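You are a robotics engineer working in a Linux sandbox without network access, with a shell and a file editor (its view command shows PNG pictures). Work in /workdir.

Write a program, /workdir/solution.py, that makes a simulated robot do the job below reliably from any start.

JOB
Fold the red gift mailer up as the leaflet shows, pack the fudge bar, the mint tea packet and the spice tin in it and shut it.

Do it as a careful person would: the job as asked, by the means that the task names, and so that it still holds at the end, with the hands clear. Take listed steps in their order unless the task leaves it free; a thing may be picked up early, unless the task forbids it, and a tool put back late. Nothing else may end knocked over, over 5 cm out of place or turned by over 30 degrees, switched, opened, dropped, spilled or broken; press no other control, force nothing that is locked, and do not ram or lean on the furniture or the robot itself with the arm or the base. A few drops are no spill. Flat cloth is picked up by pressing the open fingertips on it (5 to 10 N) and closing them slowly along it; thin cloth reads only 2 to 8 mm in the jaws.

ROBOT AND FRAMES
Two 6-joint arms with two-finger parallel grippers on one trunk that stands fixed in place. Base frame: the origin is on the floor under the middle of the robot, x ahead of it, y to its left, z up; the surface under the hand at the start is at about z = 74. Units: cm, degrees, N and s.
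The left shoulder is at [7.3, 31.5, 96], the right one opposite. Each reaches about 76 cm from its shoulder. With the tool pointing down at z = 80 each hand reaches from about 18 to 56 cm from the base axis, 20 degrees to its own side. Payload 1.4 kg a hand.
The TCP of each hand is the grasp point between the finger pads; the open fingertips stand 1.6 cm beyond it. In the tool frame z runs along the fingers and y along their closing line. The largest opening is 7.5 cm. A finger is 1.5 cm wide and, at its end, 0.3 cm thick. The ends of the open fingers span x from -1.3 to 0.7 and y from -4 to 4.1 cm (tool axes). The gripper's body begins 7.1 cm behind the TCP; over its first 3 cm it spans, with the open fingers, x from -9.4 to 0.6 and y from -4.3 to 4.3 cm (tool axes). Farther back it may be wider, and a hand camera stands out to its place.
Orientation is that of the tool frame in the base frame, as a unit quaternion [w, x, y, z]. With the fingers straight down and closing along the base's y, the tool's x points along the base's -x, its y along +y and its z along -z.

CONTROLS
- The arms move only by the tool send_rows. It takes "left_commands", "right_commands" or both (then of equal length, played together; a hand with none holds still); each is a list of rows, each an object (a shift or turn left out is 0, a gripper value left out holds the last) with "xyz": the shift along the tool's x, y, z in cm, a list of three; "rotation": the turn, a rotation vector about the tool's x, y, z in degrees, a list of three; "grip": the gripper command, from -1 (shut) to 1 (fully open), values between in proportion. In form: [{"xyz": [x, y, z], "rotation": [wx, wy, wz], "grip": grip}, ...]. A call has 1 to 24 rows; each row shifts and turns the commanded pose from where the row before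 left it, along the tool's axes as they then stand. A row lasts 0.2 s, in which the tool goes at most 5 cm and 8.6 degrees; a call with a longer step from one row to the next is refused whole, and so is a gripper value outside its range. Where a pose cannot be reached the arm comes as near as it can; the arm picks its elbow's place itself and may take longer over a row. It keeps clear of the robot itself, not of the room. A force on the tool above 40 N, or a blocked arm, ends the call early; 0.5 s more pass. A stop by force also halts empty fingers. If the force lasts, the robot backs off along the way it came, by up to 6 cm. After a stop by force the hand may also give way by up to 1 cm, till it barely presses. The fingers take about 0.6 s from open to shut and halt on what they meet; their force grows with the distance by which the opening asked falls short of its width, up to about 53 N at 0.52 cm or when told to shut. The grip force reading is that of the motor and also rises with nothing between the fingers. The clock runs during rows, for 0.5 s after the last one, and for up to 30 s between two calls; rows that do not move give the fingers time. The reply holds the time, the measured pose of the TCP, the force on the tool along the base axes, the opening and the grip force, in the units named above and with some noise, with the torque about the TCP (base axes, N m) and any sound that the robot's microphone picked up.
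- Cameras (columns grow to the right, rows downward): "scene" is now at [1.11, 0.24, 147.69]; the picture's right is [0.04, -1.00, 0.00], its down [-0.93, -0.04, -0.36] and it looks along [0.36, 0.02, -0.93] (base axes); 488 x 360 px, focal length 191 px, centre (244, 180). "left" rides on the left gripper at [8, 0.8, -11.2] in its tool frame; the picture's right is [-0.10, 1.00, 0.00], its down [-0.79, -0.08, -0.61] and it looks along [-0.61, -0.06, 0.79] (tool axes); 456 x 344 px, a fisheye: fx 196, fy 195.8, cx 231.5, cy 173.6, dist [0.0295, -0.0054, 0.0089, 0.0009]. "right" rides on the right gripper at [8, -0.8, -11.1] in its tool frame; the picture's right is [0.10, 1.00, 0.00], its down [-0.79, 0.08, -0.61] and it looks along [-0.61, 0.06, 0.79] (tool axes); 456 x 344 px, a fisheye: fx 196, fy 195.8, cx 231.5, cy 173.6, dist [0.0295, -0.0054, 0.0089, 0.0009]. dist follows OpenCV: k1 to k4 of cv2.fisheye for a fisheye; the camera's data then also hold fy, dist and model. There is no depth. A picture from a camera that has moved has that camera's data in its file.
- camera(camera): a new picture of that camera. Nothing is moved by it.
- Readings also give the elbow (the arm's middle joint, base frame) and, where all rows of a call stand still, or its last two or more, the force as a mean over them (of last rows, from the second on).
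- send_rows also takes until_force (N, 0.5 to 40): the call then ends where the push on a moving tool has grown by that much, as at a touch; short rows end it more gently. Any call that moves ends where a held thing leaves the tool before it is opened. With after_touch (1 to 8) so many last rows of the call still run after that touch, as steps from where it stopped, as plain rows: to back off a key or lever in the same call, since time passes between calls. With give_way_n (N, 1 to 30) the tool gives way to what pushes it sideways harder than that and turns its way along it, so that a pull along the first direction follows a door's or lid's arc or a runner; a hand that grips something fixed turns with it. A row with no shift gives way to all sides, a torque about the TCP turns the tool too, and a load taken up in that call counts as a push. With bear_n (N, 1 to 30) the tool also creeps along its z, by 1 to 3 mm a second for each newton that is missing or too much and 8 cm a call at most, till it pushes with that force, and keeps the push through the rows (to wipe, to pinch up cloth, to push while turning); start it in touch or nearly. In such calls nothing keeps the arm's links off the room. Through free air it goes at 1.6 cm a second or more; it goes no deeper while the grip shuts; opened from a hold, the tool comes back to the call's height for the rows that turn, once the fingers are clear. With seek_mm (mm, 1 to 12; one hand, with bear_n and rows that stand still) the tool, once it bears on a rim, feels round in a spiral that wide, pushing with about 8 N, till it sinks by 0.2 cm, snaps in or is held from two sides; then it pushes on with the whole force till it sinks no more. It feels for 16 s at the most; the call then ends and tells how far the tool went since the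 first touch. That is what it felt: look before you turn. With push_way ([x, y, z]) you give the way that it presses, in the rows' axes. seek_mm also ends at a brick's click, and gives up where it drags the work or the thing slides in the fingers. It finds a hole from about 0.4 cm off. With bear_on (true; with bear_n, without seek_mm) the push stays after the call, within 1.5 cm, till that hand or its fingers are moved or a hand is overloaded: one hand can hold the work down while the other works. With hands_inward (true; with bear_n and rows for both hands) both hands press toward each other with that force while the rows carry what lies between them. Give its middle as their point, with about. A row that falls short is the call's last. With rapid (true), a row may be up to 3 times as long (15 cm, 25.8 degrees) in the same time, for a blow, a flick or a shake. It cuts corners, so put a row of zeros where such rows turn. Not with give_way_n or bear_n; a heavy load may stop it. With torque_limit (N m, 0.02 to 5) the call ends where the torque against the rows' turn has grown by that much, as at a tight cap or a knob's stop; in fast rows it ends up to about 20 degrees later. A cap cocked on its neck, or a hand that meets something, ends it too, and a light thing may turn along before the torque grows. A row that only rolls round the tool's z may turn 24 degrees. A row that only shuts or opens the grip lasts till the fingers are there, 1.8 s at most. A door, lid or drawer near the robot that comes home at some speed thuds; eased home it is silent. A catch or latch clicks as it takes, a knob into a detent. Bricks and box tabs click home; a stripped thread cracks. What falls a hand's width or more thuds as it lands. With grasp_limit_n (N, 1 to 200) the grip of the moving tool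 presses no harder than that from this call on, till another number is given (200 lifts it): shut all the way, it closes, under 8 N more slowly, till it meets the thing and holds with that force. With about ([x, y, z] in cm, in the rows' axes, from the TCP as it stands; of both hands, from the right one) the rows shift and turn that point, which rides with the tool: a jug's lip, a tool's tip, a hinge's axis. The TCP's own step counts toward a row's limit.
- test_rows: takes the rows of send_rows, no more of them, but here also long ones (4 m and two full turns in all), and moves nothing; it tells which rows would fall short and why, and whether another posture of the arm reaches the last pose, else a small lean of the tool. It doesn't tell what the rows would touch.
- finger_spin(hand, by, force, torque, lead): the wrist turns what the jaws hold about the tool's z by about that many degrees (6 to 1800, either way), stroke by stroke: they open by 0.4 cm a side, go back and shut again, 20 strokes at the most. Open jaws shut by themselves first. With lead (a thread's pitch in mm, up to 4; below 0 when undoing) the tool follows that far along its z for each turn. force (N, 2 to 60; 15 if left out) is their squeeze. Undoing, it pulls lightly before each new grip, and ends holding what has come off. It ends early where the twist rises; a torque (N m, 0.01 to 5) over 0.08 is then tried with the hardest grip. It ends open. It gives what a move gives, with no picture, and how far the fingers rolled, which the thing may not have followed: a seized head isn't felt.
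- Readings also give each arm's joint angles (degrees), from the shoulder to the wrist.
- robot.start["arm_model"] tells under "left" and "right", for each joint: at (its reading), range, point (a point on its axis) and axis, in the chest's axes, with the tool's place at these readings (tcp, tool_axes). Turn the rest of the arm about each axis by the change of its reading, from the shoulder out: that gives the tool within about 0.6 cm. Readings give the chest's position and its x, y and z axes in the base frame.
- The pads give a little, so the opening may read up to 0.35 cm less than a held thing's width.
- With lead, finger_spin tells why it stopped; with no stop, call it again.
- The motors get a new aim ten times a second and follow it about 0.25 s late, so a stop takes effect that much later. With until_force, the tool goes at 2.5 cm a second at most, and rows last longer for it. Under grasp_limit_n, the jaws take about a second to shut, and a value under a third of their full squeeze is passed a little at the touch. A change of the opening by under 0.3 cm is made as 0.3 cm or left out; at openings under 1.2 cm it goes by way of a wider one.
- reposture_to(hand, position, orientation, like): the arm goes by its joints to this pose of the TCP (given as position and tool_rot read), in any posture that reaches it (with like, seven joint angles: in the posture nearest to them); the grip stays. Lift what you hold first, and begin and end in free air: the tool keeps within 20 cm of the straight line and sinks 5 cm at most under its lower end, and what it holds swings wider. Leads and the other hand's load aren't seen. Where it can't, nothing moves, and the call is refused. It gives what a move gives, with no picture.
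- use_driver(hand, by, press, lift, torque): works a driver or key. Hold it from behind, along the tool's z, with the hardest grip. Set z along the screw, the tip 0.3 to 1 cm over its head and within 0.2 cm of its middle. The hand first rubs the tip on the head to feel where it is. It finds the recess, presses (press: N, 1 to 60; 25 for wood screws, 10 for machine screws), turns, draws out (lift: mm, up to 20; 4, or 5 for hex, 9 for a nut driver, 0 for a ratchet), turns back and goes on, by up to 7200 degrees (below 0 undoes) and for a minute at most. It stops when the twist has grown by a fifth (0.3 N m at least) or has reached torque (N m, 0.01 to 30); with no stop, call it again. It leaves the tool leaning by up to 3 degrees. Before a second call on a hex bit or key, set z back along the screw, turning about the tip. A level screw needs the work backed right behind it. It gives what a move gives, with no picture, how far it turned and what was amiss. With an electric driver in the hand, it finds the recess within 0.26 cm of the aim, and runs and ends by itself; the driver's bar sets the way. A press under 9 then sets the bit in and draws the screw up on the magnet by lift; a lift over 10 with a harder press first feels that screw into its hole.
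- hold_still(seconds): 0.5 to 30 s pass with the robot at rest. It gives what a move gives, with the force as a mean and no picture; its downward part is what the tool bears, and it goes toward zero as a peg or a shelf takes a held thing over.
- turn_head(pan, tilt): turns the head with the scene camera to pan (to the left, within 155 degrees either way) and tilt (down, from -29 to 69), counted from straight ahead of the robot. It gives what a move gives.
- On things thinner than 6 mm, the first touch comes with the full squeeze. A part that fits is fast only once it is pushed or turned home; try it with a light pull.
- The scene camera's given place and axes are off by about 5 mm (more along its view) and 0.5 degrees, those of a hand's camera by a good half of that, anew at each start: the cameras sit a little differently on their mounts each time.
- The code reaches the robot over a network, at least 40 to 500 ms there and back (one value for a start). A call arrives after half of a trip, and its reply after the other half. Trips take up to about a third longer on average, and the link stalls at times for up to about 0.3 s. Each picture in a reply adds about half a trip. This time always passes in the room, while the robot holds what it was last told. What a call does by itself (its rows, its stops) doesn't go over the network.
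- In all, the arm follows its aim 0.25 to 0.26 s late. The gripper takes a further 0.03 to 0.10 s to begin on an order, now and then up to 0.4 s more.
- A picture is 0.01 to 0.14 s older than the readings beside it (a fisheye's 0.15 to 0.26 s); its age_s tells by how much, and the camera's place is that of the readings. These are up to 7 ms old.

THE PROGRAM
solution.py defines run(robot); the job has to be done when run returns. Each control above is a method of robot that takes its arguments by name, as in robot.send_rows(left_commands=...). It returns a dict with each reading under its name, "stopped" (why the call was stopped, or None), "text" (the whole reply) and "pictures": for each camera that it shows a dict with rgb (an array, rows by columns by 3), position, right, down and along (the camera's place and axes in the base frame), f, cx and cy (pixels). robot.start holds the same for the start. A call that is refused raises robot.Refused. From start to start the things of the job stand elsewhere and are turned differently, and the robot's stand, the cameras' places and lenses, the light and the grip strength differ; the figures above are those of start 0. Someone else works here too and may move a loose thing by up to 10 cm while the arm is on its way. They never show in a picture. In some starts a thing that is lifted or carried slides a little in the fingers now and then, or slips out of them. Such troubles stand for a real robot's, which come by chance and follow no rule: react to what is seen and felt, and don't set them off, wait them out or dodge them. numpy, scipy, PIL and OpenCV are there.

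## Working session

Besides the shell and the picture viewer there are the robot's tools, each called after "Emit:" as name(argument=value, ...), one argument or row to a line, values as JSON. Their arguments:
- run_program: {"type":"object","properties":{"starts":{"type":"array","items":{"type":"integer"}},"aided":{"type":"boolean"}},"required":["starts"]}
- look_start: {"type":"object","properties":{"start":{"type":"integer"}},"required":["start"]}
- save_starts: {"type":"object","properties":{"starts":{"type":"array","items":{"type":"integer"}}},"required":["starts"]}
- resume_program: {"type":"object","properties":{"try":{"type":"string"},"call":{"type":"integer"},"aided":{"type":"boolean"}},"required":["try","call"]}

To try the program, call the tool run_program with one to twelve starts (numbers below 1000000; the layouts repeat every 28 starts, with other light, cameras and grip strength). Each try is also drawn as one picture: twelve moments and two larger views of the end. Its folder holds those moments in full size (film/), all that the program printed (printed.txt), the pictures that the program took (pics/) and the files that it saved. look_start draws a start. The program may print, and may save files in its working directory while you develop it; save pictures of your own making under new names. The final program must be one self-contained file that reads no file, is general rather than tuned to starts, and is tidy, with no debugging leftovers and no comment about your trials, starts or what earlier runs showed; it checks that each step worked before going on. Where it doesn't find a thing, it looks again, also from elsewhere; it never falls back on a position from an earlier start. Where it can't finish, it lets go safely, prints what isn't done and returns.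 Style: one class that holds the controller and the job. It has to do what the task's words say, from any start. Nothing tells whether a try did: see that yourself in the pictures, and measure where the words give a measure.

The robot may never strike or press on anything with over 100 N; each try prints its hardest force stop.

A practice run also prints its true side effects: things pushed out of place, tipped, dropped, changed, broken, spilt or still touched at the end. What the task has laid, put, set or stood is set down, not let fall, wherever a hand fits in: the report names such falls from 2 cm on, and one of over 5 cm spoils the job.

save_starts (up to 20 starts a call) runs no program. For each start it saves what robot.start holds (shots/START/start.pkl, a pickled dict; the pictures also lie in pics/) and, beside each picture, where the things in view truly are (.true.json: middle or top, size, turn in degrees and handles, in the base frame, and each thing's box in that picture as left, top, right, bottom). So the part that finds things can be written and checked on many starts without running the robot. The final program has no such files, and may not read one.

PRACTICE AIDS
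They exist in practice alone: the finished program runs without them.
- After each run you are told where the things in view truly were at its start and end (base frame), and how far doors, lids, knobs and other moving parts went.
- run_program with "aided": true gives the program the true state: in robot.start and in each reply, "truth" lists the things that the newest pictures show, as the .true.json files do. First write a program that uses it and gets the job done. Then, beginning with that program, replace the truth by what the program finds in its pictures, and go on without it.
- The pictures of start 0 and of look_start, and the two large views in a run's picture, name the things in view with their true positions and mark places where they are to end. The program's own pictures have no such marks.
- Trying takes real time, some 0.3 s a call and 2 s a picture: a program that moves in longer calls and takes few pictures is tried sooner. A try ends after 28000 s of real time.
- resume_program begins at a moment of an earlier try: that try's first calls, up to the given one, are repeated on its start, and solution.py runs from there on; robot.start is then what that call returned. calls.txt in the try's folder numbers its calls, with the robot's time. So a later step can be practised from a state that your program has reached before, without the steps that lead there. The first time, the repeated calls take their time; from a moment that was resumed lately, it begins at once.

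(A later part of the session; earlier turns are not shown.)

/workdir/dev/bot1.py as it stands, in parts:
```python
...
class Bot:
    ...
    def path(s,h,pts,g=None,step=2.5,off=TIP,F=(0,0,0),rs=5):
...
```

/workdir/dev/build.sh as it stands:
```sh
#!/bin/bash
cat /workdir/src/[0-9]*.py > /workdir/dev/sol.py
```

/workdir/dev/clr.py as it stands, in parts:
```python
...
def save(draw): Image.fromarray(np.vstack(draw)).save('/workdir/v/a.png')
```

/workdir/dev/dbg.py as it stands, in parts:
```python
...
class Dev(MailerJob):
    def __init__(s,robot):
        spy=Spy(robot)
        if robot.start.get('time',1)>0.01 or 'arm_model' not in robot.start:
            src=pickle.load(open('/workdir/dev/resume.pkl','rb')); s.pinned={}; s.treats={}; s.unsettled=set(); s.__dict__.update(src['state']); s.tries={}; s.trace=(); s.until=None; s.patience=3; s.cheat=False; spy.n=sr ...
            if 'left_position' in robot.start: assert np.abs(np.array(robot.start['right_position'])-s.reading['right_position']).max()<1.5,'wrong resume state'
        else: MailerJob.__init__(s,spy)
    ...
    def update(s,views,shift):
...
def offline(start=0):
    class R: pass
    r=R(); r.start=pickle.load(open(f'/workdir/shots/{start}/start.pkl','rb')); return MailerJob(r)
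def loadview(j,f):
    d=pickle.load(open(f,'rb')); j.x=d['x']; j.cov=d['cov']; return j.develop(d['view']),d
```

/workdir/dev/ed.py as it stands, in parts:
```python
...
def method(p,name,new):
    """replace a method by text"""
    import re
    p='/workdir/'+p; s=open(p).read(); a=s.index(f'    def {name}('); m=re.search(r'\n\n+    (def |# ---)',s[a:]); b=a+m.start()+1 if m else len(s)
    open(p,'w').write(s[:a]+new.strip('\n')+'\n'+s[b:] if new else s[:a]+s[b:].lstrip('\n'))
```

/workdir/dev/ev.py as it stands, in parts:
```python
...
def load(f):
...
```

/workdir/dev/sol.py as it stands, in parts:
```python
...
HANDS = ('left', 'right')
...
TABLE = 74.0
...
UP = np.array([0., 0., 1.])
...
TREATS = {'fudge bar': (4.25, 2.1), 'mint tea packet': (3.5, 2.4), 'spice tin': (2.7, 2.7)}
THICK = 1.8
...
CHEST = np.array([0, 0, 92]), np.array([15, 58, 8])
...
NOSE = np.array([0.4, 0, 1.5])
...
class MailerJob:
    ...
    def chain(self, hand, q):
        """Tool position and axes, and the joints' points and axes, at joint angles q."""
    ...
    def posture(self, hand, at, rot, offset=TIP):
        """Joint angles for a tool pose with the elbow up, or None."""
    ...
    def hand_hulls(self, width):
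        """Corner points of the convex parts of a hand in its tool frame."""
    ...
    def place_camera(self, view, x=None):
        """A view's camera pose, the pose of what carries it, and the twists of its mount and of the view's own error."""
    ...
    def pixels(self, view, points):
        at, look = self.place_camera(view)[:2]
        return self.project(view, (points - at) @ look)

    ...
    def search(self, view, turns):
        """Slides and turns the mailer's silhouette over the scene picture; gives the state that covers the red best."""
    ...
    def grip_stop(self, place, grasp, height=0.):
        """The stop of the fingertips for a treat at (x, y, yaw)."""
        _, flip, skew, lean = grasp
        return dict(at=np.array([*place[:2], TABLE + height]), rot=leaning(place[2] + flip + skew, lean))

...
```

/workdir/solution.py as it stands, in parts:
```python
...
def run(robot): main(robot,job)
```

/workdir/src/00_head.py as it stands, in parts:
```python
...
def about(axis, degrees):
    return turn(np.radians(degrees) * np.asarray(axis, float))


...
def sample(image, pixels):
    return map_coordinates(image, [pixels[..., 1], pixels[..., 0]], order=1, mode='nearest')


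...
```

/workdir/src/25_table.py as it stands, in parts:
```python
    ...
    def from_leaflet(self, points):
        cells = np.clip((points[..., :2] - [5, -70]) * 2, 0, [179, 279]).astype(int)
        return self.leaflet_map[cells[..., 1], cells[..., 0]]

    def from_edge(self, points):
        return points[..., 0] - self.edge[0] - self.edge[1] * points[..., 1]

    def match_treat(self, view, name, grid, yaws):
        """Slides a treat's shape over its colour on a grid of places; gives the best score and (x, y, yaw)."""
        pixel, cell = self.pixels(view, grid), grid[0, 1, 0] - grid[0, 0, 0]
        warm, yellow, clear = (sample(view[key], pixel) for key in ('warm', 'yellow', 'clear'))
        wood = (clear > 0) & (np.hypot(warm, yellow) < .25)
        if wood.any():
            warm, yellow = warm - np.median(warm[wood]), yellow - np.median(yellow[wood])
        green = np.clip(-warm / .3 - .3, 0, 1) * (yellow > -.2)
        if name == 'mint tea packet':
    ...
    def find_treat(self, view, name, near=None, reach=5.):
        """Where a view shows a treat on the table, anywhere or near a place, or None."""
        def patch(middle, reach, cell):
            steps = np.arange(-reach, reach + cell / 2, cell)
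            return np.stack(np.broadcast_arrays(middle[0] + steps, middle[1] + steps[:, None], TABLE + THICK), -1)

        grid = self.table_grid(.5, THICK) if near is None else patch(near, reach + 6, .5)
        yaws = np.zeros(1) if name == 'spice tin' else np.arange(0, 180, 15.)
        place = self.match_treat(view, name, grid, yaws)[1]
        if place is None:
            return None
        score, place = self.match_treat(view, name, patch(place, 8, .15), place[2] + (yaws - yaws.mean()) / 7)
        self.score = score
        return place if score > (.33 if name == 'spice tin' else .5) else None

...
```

View /workdir/v/a.png

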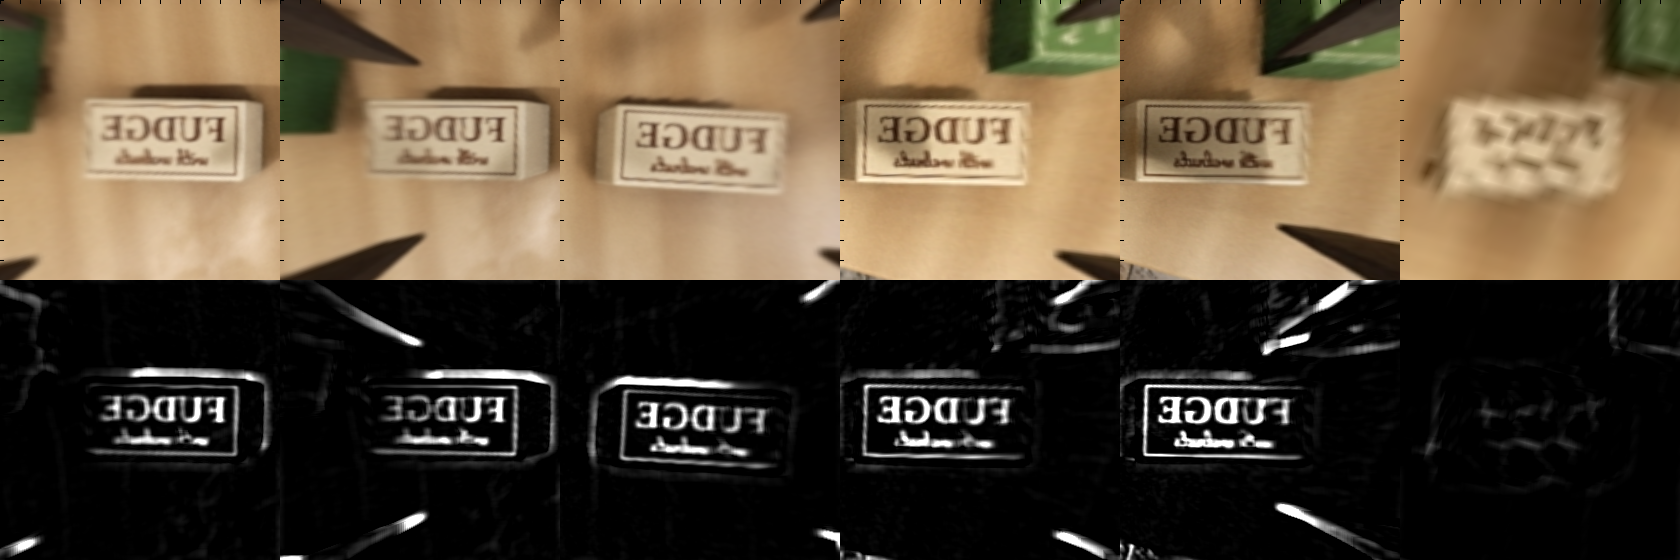

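```bash
cd /workdir; python3 - <<'E'
import sys; sys.path.insert(0,'/workdir/dev'); from ed import *
method('src/25_table.py','match_treat','''    def treat_marks(self, view, name, grid):
        """How much each place of a grid shows a treat's colour; for the pale fudge bar also how much it shows print."""
        def closed(mark, gap):
            blot = np.ones((1 + 2 * round(gap / 2 / (grid[0, 1, 0] - grid[0, 0, 0])),) * 2, np.uint8)
            return cv2.morphologyEx((mark * clear).astype(np.float32), cv2.MORPH_CLOSE, blot)

        pixel = self.pixels(view, grid)
        warm, yellow, clear = (sample(view[key], pixel) for key in ('warm', 'yellow', 'clear'))
        wood = (clear > 0) & (np.hypot(warm, yellow) < .25)
        if wood.any():
            warm, yellow = warm - np.median(warm[wood]), yellow - np.median(yellow[wood])
        green = np.clip(-warm / .3 - .3, 0, 1) * (yellow > -.2)
        if name == 'mint tea packet':
            return [closed(green, .8)]
        if name == 'spice tin':
            return [closed(np.clip(yellow / .4, -.2, 1) * (np.abs(warm) < .15), .8)]
        ink = cv2.morphologyEx(view['light'], cv2.MORPH_BLACKHAT, np.ones((7, 7), np.uint8))
        ink = np.clip(sample(ink, pixel) / .08 - .5, 0, 1) * (closed(np.clip(-warm / .1 - 2, 0, 1), 1.5) < .5)
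        ink *= sample(view['redness'], pixel) < .33
        return [closed(np.clip(-(warm + yellow) / .16 - .4, 0, 1) * (warm > -.27), .8), closed(ink, 1.2)]

    def match_treat(self, view, name, grid, yaws):
        """Slides a treat's shape over its marks on a grid of places; gives the best score and (x, y, yaw)."""
        cell, marks = grid[0, 1, 0] - grid[0, 0, 0], self.treat_marks(view, name, grid)
        reach = round(6.5 / cell)
        places = np.stack(np.meshgrid(*[np.arange(-reach, reach + 1) * cell] * 2), -1)
        ray = grid.mean((0, 1)) - self.place_camera(view)[0]
        allowed = (self.from_leaflet(grid) > 2) & (self.from_edge(grid) > -1) & (np.abs(grid[..., 1]) < 60)
        allowed[:reach // 2] = allowed[-reach // 2:] = allowed[:, :reach // 2] = allowed[:, -reach // 2:] = False
        best = 0., None
        for yaw in yaws:
            if name == 'spice tin':
                outlines = [np.linalg.norm(places, axis=-1) - 1.7]
            else:
                levels = np.linspace(0, -THICK, 5)[:, None, None, None]
                cuts = (np.abs((places + levels * ray[:2] / ray[2]) @ about(UP, yaw)[:2, :2]) - TREATS[name]).max(-1)
                outlines = cuts.min(0), cuts[0] + .3
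            scores = 0
            for mark, outside in zip(marks, outlines):
                inner, ring = np.clip(.5 - outside / cell, 0, 1), np.clip(.5 - (outside - 1.2) / cell, 0, 1)
                shape = inner / inner.sum() - (ring - inner) / (ring - inner).sum()
                scores += cv2.filter2D(mark, -1, shape.astype(np.float32), borderType=cv2.BORDER_REPLICATE) * allowed / len(marks)
            if scores.max() > best[0]:
                best = scores.max(), np.array([*grid.reshape(-1, 3)[scores.argmax(), :2], yaw])
        return best
''')
sub('src/25_table.py','patch(near, reach + 6, .5)','patch(near, reach + 3, .25)','return place if score > (.33 if name == \'spice tin\' else .5) else None',"return place if score > (.5 if name == 'mint tea packet' else .33) else None")
E
bash dev/build.sh; cat > dev/t5.py <<'E'
import sys,re; sys.path.insert(0,'/workdir/dev')
from dbg import *
from multiprocessing import Pool
name=sys.argv[1]
def one(run):
    txt=open(f'runs/{run}/out.txt').read(); m=re.search(r'bias \[(.*?)\]',txt)
    if not m: return []
    b=np.array(m[1].split(),float); s=int(run.split('start')[1]); j=offline(s)
    ms=sorted(glob.glob(f'runs/{run}/m_0[1-9]*.pkl')+glob.glob(f'runs/{run}/m_end.pkl')); st=pickle.load(open(ms[0],'rb')); j.__dict__.update(st['state'])
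    c0=np.array(pickle.load(open(sorted(glob.glob(f'runs/{run}/p*.pkl'))[0],'rb'))['truth']['box']['centre'][:2]); out=[]; seen=set()
    calls=[int(l.split()[0]) for l in txt.split('\n') if re.match(r'\d+ '+name+r' \[',l)]
    for f in sorted(glob.glob(f'runs/{run}/p*.pkl')):
        n=int(f.split('/p')[1][:3]); sc='scene' in f
        if n<36 or not(sc or n in calls): continue
        d=pickle.load(open(f,'rb')); t=d['truth'].get(name)
        if not t or t['n']!=n or t['centre'][2]>75: continue
        key=(sc,tuple(np.round(t['centre'],0)),tuple(np.round(d['view']['position'],0)//2))
        if key in seen: continue
        seen.add(key); v,d=loadview(j,f); tp=about(UP,b[2])[:2,:2]@(t['centre'][:2]-c0)+c0+b[:2]
        j.score=0; p=j.find_treat(v,name,None if sc else tp+[.7,-.7]); s1=j.score
        px=j.pixels(v,np.array([*tp,75.5])+np.array([[a,c,0] for a in(-5.5,5.5) for c in (-5.5,5.5)])); cv2.fillConvexPoly(v['clear'],cv2.convexHull(px.astype(np.int32)),0)
        j.score=0; j.find_treat(v,name,None if sc else tp,12 if not sc else 5); s2=j.score
        e=[9,9,99] if p is None else [*((p[:2]-tp)@about(UP,t['yaw'])[:2,:2]),(p[2]-t['yaw']-b[2]+90)%180-90]
        out.append((f[5:-4],sc,s1,s2,*e))
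    return out
runs=[os.path.basename(r) for r in sorted(glob.glob('runs/0[6-9]*')+glob.glob('runs/1*')) if os.path.exists(r+'/out.txt') and int(os.path.basename(r)[:3])>=int(sys.argv[2])]
with Pool(8) as p: R=sum(p.map(one,runs),[])
for sc in (True,False):
    A=np.array([r[2:] for r in R if r[1]==sc]); print('scene' if sc else 'hand',len(A),'score',np.percentile(A[:,0],[0,10,50]),'false',np.percentile(A[:,1],[50,90,100]),'err',np.percentile(np.abs(A[:,2:]),[50,90,100],axis=0).T.round(1).tolist())
for r in R:
    if r[2]<.45 or r[3]>.3 or max(abs(r[4]),abs(r[5]))>1.2 or (abs(r[6])>7 and 'tin' not in name): print(r[0],np.round(r[2:],2))
E
nproc; time python3 dev/t5.py 'fudge bar' 71
```

```text
2
scene 41 score [0.4  0.43 0.49] false [0.38 0.5  0.56] err [[0.9, 26.0, 34.4], [1.0, 6.9, 25.1], [5.0, 59.8, 77.8]]
hand 66 score [0.51 0.59 0.65] false [0.06 0.19 0.35] err [[0.4, 1.3, 1.7], [0.3, 0.9, 1.2], [0.9, 3.4, 5.4]]
075_start0/p036_scene [  0.43   0.43  25.99   6.14 -61.95]
075_start0/p063_scene [ 0.4   0.44 -0.94 -0.27  5.77]
089_start1/p036_scene [  0.56   0.56 -34.43   6.92 -77.8 ]
089_start1/p102_scene [  0.5    0.5  -23.91  25.15 -11.94]
089_start22/p036_scene [ 0.51  0.27 -0.79 -2.61 -3.  ]
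089_start4/p036_scene [0.41 0.32 2.63 0.74 7.15]
089_start4/p072_left [ 0.61  0.05 -1.32  0.26 -1.42]
089_start4/p084_left [ 0.57  0.04 -1.4   0.38 -3.56]
089_start4/p096_left [ 0.57  0.04 -1.26  0.35 -3.56]
090_start0/p036_scene [  0.45   0.45  26.01   6.18 -59.85]
090_start0/p062_scene [ 0.44  0.42 -0.77 -0.21  5.73]
090_start1/p036_scene [  0.52   0.52 -34.4    7.49 -77.8 ]
090_start1/p075_scene [ 0.43  0.5  -0.16  0.39  1.48]
090_start1/p093_scene [ 0.46  0.51  0.72  0.3  -1.94]
090_start10/p036_scene [ 0.51  0.28 -1.37 -2.85  2.49]
090_start2/p036_scene [  0.55   0.37  -1.26   0.93 -10.2 ]
090_start2/p080_scene [ 0.5   0.35 -0.81 -0.3   0.52]
090_start22/p036_scene [ 0.51  0.32 -0.79 -2.65 -2.98]
090_start23/p036_scene [ 0.51  0.39 -1.61 -1.14  5.29]
090_start23/p062_scene [ 0.5   0.37 -0.83 -0.18 -5.  ]
090_start4/p036_scene [  0.4    0.34   1.08   1.   -12.12]
090_start4/p441_left [ 0.69  0.06 -1.32  0.26  0.74]
090_start4/p455_scene [ 0.49  0.19 -0.88  0.44 -8.12]
090_start5/p036_scene [ 0.48  0.46 -0.84  1.32 -3.28]
090_start5/p050_left [ 0.65  0.04 -1.54  0.22 -3.28]
090_start5/p053_left [ 0.6   0.03 -1.46  0.36 -5.42]
091_start0/p036_scene [  0.45   0.45  26.07   6.25 -59.8 ]
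091_start0/p062_scene [ 0.4   0.46 -0.89 -0.41  2.2 ]
091_start1/p036_scene [  0.56   0.56 -34.36   6.88 -77.81]
091_start1/p084_scene [  0.48   0.48 -22.53  24.36 -10.81]
091_start10/p036_scene [ 0.53  0.27 -1.34 -2.56  4.54]
091_start13/p036_scene [ 0.46  0.28 -1.32 -1.01  0.32]
091_start13/p431_left [ 0.63  0.19 -1.37  0.06  1.75]
091_start13/p444_left [ 0.64  0.16 -1.64  0.17  1.75]
091_start2/p036_scene [  0.55   0.38  -1.2    0.87 -10.23]
091_start2/p062_scene [ 0.48  0.36 -0.56 -0.47 -1.09]
091_start2/p080_scene [ 0.61  0.41 -0.49 -0.04 -1.51]
091_start22/p036_scene [ 0.52  0.27 -0.77 -2.48 -3.14]
091_start22/p430_left [ 0.65  0.12 -1.41  1.08 -1.  ]
091_start22/p433_left [ 0.68  0.09 -1.31  1.2  -1.  ]
091_start27/p036_scene [ 0.47  0.41  0.22  0.97 10.  ]
091_start27/p082_scene [  0.46   0.46  -0.96   0.52 -28.43]
091_start3/p036_scene [ 0.46  0.48 -0.45  1.16 -4.63]
091_start5/p036_scene [ 0.48  0.49 -0.81  1.23 -3.3 ]
091_start5/p050_left [ 0.66  0.04 -1.66  0.15 -1.15]
091_start6/p036_scene [ 0.43  0.25  1.84 -0.    7.89]
091_start6/p068_left [ 0.65  0.02  1.24 -0.22 -0.68]
091_start7/p036_scene [ 0.49  0.37 -0.13 -1.29  2.89]
091_start7/p048_left [ 0.64  0.35 -0.03  0.2   0.75]
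091_start9/p036_scene [ 0.49  0.37 -0.7   1.39 -0.78]
real	0m13.717s
user	0m26.423s
sys	0m0.351s
```

```bash
cd /workdir; python3 - <<'E'
import sys; sys.path.insert(0,'/workdir/dev'); from ed import *
sub('src/25_table.py',"            scores = 0\n","            scores = allowed\n","scores += cv2.filter2D(mark, -1, shape.astype(np.float32), borderType=cv2.BORDER_REPLICATE) * allowed / len(marks)",
"score = cv2.filter2D(mark, -1, shape.astype(np.float32), borderType=cv2.BORDER_REPLICATE)\n                scores = scores * np.maximum(score, 0) ** (1 / len(marks))")
E
bash dev/build.sh; sed -i 's/n<36/n<37/; s/r\[2\]<.45 or r\[3\]>.3 or max(abs(r\[4\]),abs(r\[5\]))>1.2/r[2]<.4 or r[3]>.3 or max(abs(r[4]),abs(r[5]))>1.7/' dev/t5.py; python3 dev/t5.py 'fudge bar' 71
python3 - <<'E'
import sys; sys.path.insert(0,'/workdir/dev'); from ed import *
sub('src/25_table.py',"        return [closed(np.clip(-(warm + yellow) / .16 - .4, 0, 1) * (warm > -.27), .8), closed(ink, 1.2)]","        return [closed(np.clip(-(warm + yellow) / .16 - .4, 0, 1) * (warm > -.27), .8), closed(ink, 1.2)][:1+(view['name'] in HANDS)]")
E
bash dev/build.sh;  python3 dev/t5.py 'fudge bar' 71;  python3 dev/t5.py 'mint tea packet' 71;  python3 dev/t5.py 'spice tin' 71
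```

```text
scene 41 score [0.34 0.38 0.45] false [0.37 0.46 0.48] err [[0.9, 33.9, 106.9], [0.7, 18.7, 25.1], [20.4, 51.5, 83.3]]
hand 66 score [0.5  0.58 0.65] false [0.04 0.15 0.31] err [[0.4, 1.4, 1.6], [0.3, 0.8, 1.2], [0.9, 3.6, 5.4]]
075_start0/p039_scene [  0.44   0.44  25.46   6.61 -66.23]
075_start0/p063_scene [ 0.37  0.44  0.7   1.11 29.34]
089_start1/p038_scene [  0.45   0.45 -33.92  18.74  25.06]
089_start1/p102_scene [  0.47   0.47 -23.86  25.14 -11.94]
089_start22/p039_scene [  0.48   0.27  -0.93   0.23 -18.  ]
089_start4/p039_scene [  0.43   0.28  -1.19   0.6  -22.85]
090_start0/p038_scene [  0.37   0.45  -0.33  -0.02 -44.85]
090_start0/p062_scene [  0.38   0.42  -0.57   1.22 -32.85]
090_start1/p038_scene [  0.45   0.45 -33.96  18.7   27.2 ]
090_start1/p075_scene [  0.48   0.48 -27.3   23.    25.06]
090_start1/p093_scene [ 0.43  0.48  0.91  0.25 -1.94]
090_start10/p038_scene [  0.35   0.35 106.91 -15.    81.77]
090_start2/p038_scene [  0.53   0.35  -0.9    0.53 -12.34]
090_start2/p080_scene [  0.45   0.35  -0.77  -0.87 -10.2 ]
090_start22/p039_scene [  0.48   0.27  -0.93   0.19 -17.98]
090_start23/p038_scene [  0.47   0.37  -1.26   0.57 -20.42]
090_start23/p062_scene [ 0.46  0.37 -0.94 -0.3  -5.  ]
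090_start4/p039_scene [  0.43   0.27  -1.18   0.58 -20.69]
090_start4/p455_scene [ 0.47  0.16 -1.28  0.51 -8.12]
091_start0/p038_scene [  0.38   0.46  -0.42  -0.02 -42.65]
091_start0/p062_scene [  0.46   0.46  21.66 -13.17  53.63]
091_start1/p038_scene [  0.45   0.45 -34.08  18.7   27.19]
091_start1/p084_scene [  0.45   0.45 -22.53  24.36 -12.95]
091_start10/p038_scene [  0.34   0.34 106.51 -14.93 -83.32]
091_start13/p038_scene [ 0.41  0.15  0.48  0.74 17.46]
091_start13/p090_scene [ 0.42  0.14  0.11  0.19 14.61]
091_start2/p038_scene [  0.53   0.36  -0.84   0.47 -10.23]
091_start2/p062_scene [ 0.4   0.36 -0.57 -1.32 28.91]
091_start2/p080_scene [ 0.59  0.35 -0.68  0.01 -3.66]
091_start22/p039_scene [  0.48   0.29  -0.96   0.22 -18.14]
091_start27/p038_scene [  0.41   0.44   0.46  -0.81 -39.28]
091_start27/p082_scene [  0.45   0.46  -0.94   0.56 -30.57]
091_start3/p038_scene [  0.4    0.47  -0.01  -0.96 -47.48]
091_start6/p038_scene [ 0.42  0.18  1.3   0.17 10.04]
091_start6/p082_scene [  0.44   0.18   0.23  -0.38 -45.25]
091_start7/p038_scene [  0.41   0.39  -1.04   0.73 -16.4 ]
091_start7/p048_left [ 0.64  0.31 -0.03  0.2   0.75]
091_start7/p062_scene [ 0.39  0.37 -0.23 -1.2  51.46]
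091_start9/p039_scene [ 0.45  0.38 -1.61 -0.05  7.79]
scene 41 score [0.65 0.68 0.73] false [0.34 0.45 0.49] err [[0.3, 0.7, 0.9], [0.2, 0.4, 0.6], [1.9, 3.6, 4.5]]
hand 66 score [0.5  0.58 0.65] false [0.04 0.15 0.31] err [[0.4, 1.4, 1.6], [0.3, 0.8, 1.2], [0.9, 3.6, 5.4]]
075_start0/p039_scene [ 0.67  0.45 -0.05 -0.33  2.34]
075_start0/p063_scene [ 0.69  0.47 -0.57 -0.15  3.62]
089_start1/p038_scene [ 0.81  0.34 -0.08  0.15  3.63]
089_start1/p102_scene [0.7  0.35 0.36 0.4  3.06]
090_start0/p038_scene [ 0.68  0.45 -0.05 -0.57 -1.99]
090_start0/p062_scene [ 0.72  0.44 -0.34 -0.06  1.44]
090_start1/p038_scene [ 0.81  0.34 -0.13  0.11  3.63]
090_start1/p075_scene [ 0.82  0.37 -0.29  0.21  1.48]
090_start1/p093_scene [0.65 0.36 0.14 0.44 4.48]
090_start10/p038_scene [ 0.76  0.33 -0.38  0.21 -1.8 ]
090_start2/p038_scene [ 0.68  0.34 -0.85 -0.16  2.66]
090_start2/p080_scene [ 0.81  0.33 -0.46 -0.06  2.66]
090_start23/p038_scene [ 0.81  0.33 -0.13 -0.16  1.  ]
090_start23/p062_scene [ 0.76  0.32 -0.43 -0.03  3.58]
090_start5/p038_scene [ 0.7   0.42 -0.11  0.65 -3.28]
090_start5/p064_scene [0.78 0.43 0.73 0.27 2.01]
091_start0/p038_scene [ 0.68  0.45 -0.09 -0.4  -1.94]
091_start0/p062_scene [ 0.73  0.47 -0.3  -0.02  2.2 ]
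091_start1/p038_scene [ 0.8   0.34 -0.11  0.18  3.62]
091_start1/p084_scene [0.68 0.35 0.3  0.33 4.19]
091_start2/p038_scene [ 0.68  0.35 -0.76 -0.07  2.63]
091_start2/p062_scene [ 0.82  0.35 -0.18 -0.14  1.06]
091_start2/p080_scene [ 0.81  0.34 -0.36 -0.17  0.63]
091_start27/p038_scene [0.76 0.35 0.24 0.29 1.43]
091_start27/p082_scene [0.67 0.34 0.38 0.21 1.57]
091_start3/p038_scene [ 0.71  0.49 -0.26  0.5   3.95]
091_start5/p038_scene [ 0.72  0.44 -0.23  0.6  -1.15]
091_start7/p038_scene [ 0.81  0.39  0.33 -0.14  0.75]
091_start7/p048_left [ 0.64  0.31 -0.03  0.2   0.75]
091_start7/p062_scene [ 0.76  0.4  -0.01 -0.03  2.18]
091_start9/p039_scene [ 0.8   0.37 -0.06  0.16 -0.78]
scene 42 score [0.65 0.71 0.74] false [0.01 0.04 0.04] err [[0.2, 0.4, 0.5], [0.1, 0.3, 0.4], [1.9, 3.2, 4.1]]
hand 53 score [0.7  0.73 0.81] false [0.   0.06 0.07] err [[0.6, 1.2, 2.7], [0.1, 0.5, 0.8], [1.2, 3.1, 5.3]]
091_start22/p453_left [ 0.85  0.   -1.7  -0.28 -1.  ]
091_start22/p456_left [ 0.82  0.01 -2.65 -0.22 -1.  ]
scene 42 score [0.42 0.48 0.55] false [0.17 0.21 0.24] err [[0.4, 0.8, 1.0], [0.5, 0.9, 1.0], [33.4, 84.7, 89.8]]
hand 55 score [0.57 0.75 0.8 ] false [0.15 0.21 0.4 ] err [[0.2, 0.4, 0.7], [0.2, 0.4, 0.9], [33.8, 85.6, 89.8]]
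091_start27/p048_right [  0.75   0.33  -0.22   0.04 -36.64]
091_start27/p051_right [  0.8    0.4   -0.22   0.04 -36.64]
```

```bash
cd /workdir; python3 - <<'E'
import sys; sys.path.insert(0,'/workdir/dev'); from ed import *
sub('src/25_table.py',"""        ink = cv2.morphologyEx(view['light'], cv2.MORPH_BLACKHAT, np.ones((7, 7), np.uint8))
        ink = np.clip(sample(ink, pixel) / .08 - .5, 0, 1) * (closed(np.clip(-warm / .1 - 2, 0, 1), 1.5) < .5)
        ink *= sample(view['redness'], pixel) < .33
        return [closed(np.clip(-(warm + yellow) / .16 - .4, 0, 1) * (warm > -.27), .8), closed(ink, 1.2)][:1+(view['name'] in HANDS)]
""","""        pale = (closed(green, 2) < .4) & (warm > -.27) & (sample(view['redness'], pixel) < .33)
        cream = closed(np.clip(-(warm + yellow) / .16 - .4, 0, 1) * pale, .8)
        if view['name'] not in HANDS:
            return [cream]
        ink = sample(cv2.morphologyEx(view['light'], cv2.MORPH_BLACKHAT, np.ones((7, 7), np.uint8)), pixel)
        return [cream, closed(np.clip(ink / .08 - .5, 0, 1) * pale, 1.2)]
""","for the pale fudge bar also how much it shows print","for the pale fudge bar, seen from close by, also its print",
"(.5 if name == 'mint tea packet' else .33)","(.33 if name == 'spice tin' else .4 if view['name'] in HANDS else .52)")
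E
bash dev/build.sh;  python3 dev/t5.py 'fudge bar' 71 | head -3; grep "mint tea.*seen\|laid\|gripped" runs/091_start22/out.txt | cut -c1-110; cat > dev/t4.py <<'E'
import sys; sys.path.insert(0,'/workdir/dev')
from dbg import *
j=offline(5); ims=[]
for f,name in (a.split(':') for a in sys.argv[1:]):
    name=[n for n in TREATS if n.startswith(name)][0]
    j=offline(int(f.split('start')[1].split('/')[0])); j.__dict__.update(pickle.load(open(f"runs/{f.split('/')[0]}/m_end.pkl",'rb'))['state'])
    v,d=loadview(j,f'runs/{f}.pkl'); t=d['truth'][name]; pl=j.find_treat(v,name,t['centre'][:2]); print(f,t['centre'],t['yaw'],pl,j.score)
    s=np.arange(-7,7,.05); g=np.stack(np.broadcast_arrays(s,s[:,None],0),-1)@about(UP,pl[2]).T+[pl[0],pl[1],TABLE+THICK]
    px=j.pixels(v,g); im=np.ascontiguousarray(np.stack([sample(v['rgb'][...,c].astype(float),px) for c in range(3)],-1).astype(np.uint8))
    a,b=np.array(TREATS[name])*20; cv2.rectangle(im,(int(140-a),int(140-b)),(int(140+a),int(140+b)),(255,0,255))
    ims.append(np.vstack([cv2.resize(v['rgb'],(280,211)),im]))
Image.fromarray(np.hstack(ims)).save('v/a.png')
E
python3 dev/t4.py 091_start22/p453_left:mint 091_start22/p456_left:mint 091_start22/p433_left:fudge 091_start9/p052_left:fudge 091_start13/p444_left:fudge
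```

```text
scene 41 score [0.65 0.68 0.73] false [0.34 0.45 0.48] err [[0.3, 0.7, 0.9], [0.2, 0.4, 0.6], [2.0, 3.6, 4.5]]
hand 66 score [0.5  0.58 0.65] false [0.04 0.13 0.31] err [[0.4, 1.4, 1.6], [0.3, 0.8, 1.2], [0.9, 3.6, 5.4]]
075_start0/p039_scene [ 0.67  0.45 -0.05 -0.33  2.34]
56 gripped 5.24 7.3 0.3 d 38.7,5.2,0.7 at 38.8,4.8,0.6 F -0,-1,-0 | 35.8,8.1,74.1 -74 t0 front=-10 back=10 lid
437 gripped 4.08 5.7 0.2 d -29.3,27.8,0.6 at -29.1,27.6,1.0 F -0,7,0 | 37.8,0.9,74.1 -88 t0 front=91? back=89 
443 laid d -2.8,0.5,0.6 at -2.6,0.6,1.2 F -1,-3,9 | 37.8,0.9,74.1 -88 t0 front=91 back=89 lid=-27 flap=71? lfe
453 mint tea packet [ 56.4  43.9 136.1] seen [ 57.2  43.2 138.2] 0.85 (0, 28) | 37.8,0.9,74.1 -88 t0 front=90?
456 mint tea packet [ 57.2  43.2 138.2] seen [ 57.3  43.  138.2] 0.83 (0, 28) | 37.8,0.9,74.1 -88 t0 front=90?
460 gripped 4.75 3.7 0.3 d -43.6,18.2,0.6 at -43.7,18.3,0.7 F -1,2,-1 | 37.8,0.9,74.1 -88 t0 front=90? back=86
466 laid d 2.9,0.5,0.6 at 3.0,0.5,1.1 F -1,-2,7 | 37.8,0.9,74.1 -88 t0 front=91 back=89 lid=-26 flap=71? lfe=9
483 gripped 5.27 5.1 0.4 d 36.9,16.4,0.8 at 36.9,16.5,1.0 F 0,4,-0 | 37.8,0.9,74.1 -88 t0 front=91 back=89 lid
489 laid d 0.0,0.5,2.4 at 0.0,0.5,2.6 F -0,-1,7 | 37.8,0.9,74.1 -88 t0 front=91 back=89 lid=-26 flap=71? lfe=9
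091_start22/p453_left [53.6, 45.8, 74.9] 141.0 [ 57.    43.35 138.21] 0.85044456
091_start22/p456_left [53.6, 45.8, 74.9] 141.0 [ 56.95  43.25 138.21] 0.82984245
091_start22/p433_left [63.1, 30.7, 74.9] -159.0 [65.95 28.35 18.21] 0.6707942
091_start9/p052_left [38.5, 28.9, 74.9] -105.0 [39.1  30.35 78.21] 0.5105512
091_start13/p444_left [56.2, 34.0, 74.9] -98.0 [57.15 34.15 82.5 ] 0.6474549
```

View /workdir/v/a.png

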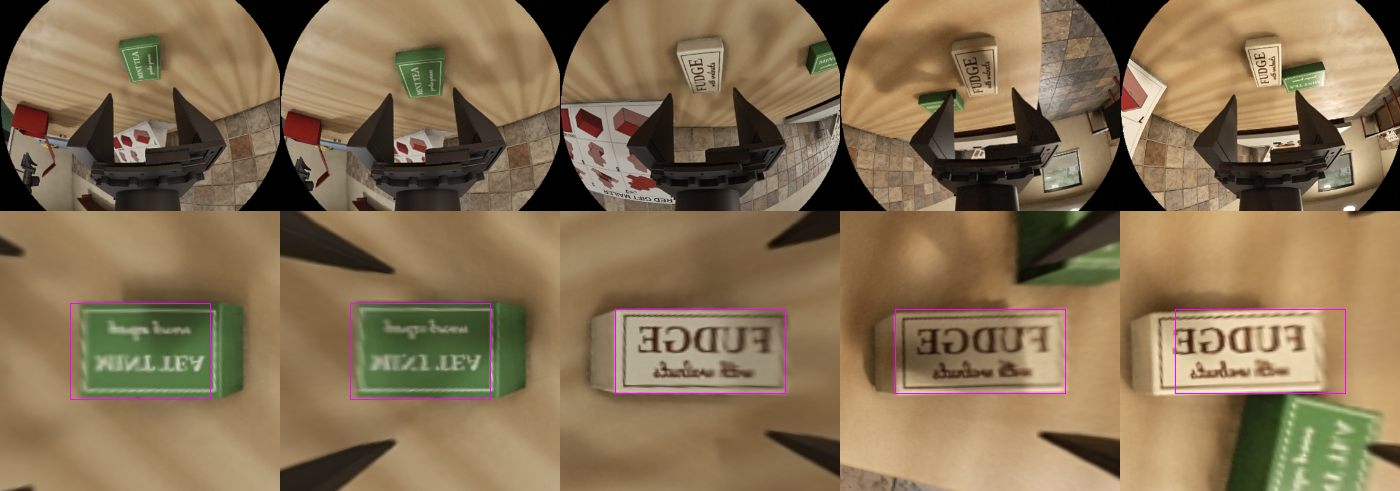

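```bash
cd /workdir; python3 - <<'E'
import sys; sys.path.insert(0,'/workdir/dev')
from dbg import *
j=offline(3); place=np.array([22.3,46,142.5])
print(np.degrees(j.arms['left']['limits']).T)
for flip in (0,180):
  for lean in (36,28,15,5,-8,-20,-32,-45):
    o=f'{flip} {lean}: '
    for h in (0,9):
        s=j.grip_stop(place,('left',flip,0,lean),h); q=j.posture('left',s['at'],s['rot'],NOSE)
        if q is None: o+='  none'; continue
        p,rot,points,_=j.chain('left',q); parts=(p + np.vstack(j.hand_hulls(7.5)) @ rot.T, 2.5), (points[3:], 6.5)
        o+=f"  {np.degrees(q).round(0)} gaps {[round(np.linalg.norm(np.maximum(np.abs(part - CHEST[0]) - CHEST[1], 0), axis=1).min(),1) for part,gap in parts]}"
    print(o)
v,d=loadview(j,'runs/091_start3/p038_scene.pkl')
im=cv2.resize(v['rgb'],None,fx=2,fy=2)
for z,c in ((91,(0,255,0)),(88,(255,0,255))):
  P=j.pixels(v,np.array([[15,y,z] for y in range(-60,61,10)]+[[-15+x,y,z] for x in (10,20) for y in (-50,50)],float))
  for p in P: cv2.circle(im,tuple(int(a*2) for a in p),2,c,-1)
Image.fromarray(im).save('v/a.png')
E
```

```text
[[-148.  -88.    2.  -88.    2. -118.]
 [ 173.  118.  175.   88.  178.  118.]]
0 36:   [ -62.   20.  144.   23.   55. -101.] gaps [np.float64(0.0), np.float64(2.3)]  [ -62.    2.  136.   48.   55. -101.] gaps [np.float64(0.0), np.float64(3.6)]
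0 28:   [-55.  17. 145.  19.  62. -93.] gaps [np.float64(0.0), np.float64(4.0)]  [-55.  -1. 137.  45.  62. -93.] gaps [np.float64(0.0), np.float64(5.2)]
0 15:   [-45.  15. 146.  17.  75. -82.] gaps [np.float64(0.0), np.float64(7.1)]  [-45.  -2. 137.  43.  75. -82.] gaps [np.float64(0.0), np.float64(8.0)]
0 5:   [-37.  17. 144.  17.  85. -74.] gaps [np.float64(0.0), np.float64(9.7)]  [-37.   0. 136.  42.  85. -74.] gaps [np.float64(0.0), np.float64(10.1)]
0 -8:   [-28.  23. 140.  21.  97. -65.] gaps [np.float64(0.0), np.float64(12.7)]  [-28.   6. 133.  44.  97. -65.] gaps [np.float64(0.0), np.float64(12.7)]
0 -20:   [-21.  31. 133.  26. 107. -57.] gaps [np.float64(1.7), np.float64(14.8)]  [-21.  14. 129.  48. 107. -57.] gaps [np.float64(1.7), np.float64(14.8)]
0 -32:   [-16.  40. 126.  34. 115. -49.] gaps [np.float64(4.2), np.float64(16.7)]  [-16.  24. 124.  53. 115. -49.] gaps [np.float64(4.2), np.float64(16.7)]
0 -45:   [-12.  52. 116.  45. 122. -40.] gaps [np.float64(7.0), np.float64(18.4)]  [-12.  35. 117.  61. 122. -40.] gaps [np.float64(4.6), np.float64(18.2)]
180 36:   none  none
180 28:   [-34.  21. 140.  29. 116. 110.] gaps [np.float64(0.0), np.float64(9.4)]  [-34.   4. 133.  53. 116. 110.] gaps [np.float64(0.0), np.float64(9.4)]
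180 15:   [-44.  16. 144.  21. 105.  98.] gaps [np.float64(0.0), np.float64(6.6)]  [-44.  -1. 136.  47. 105.  98.] gaps [np.float64(0.0), np.float64(6.6)]
180 5:   [-53.  16. 146.  18.  95.  90.] gaps [np.float64(0.0), np.float64(4.5)]  [-53.  -1. 138.  44.  95.  90.] gaps [np.float64(0.0), np.float64(4.5)]
180 -8:   [-63.  20. 145.  16.  82.  80.] gaps [np.float64(0.0), np.float64(1.6)]  [-63.   1. 138.  42.  82.  80.] gaps [np.float64(0.0), np.float64(1.9)]
180 -20:   [-71.  27. 142.  18.  71.  71.] gaps [np.float64(0.0), np.float64(0.0)]  [-71.   8. 137.  42.  71.  71.] gaps [np.float64(0.0), np.float64(0.0)]
180 -32:   [-77.  36. 136.  23.  61.  61.] gaps [np.float64(0.0), np.float64(0.0)]  [-77.  16. 134.  44.  61.  61.] gaps [np.float64(0.0), np.float64(0.0)]
180 -45:   [-82.  47. 128.  31.  52.  51.] gaps [np.float64(0.0), np.float64(1.1)]  [-82.  28. 129.  49.  52.  51.] gaps [np.float64(0.0), np.float64(0.0)]
```

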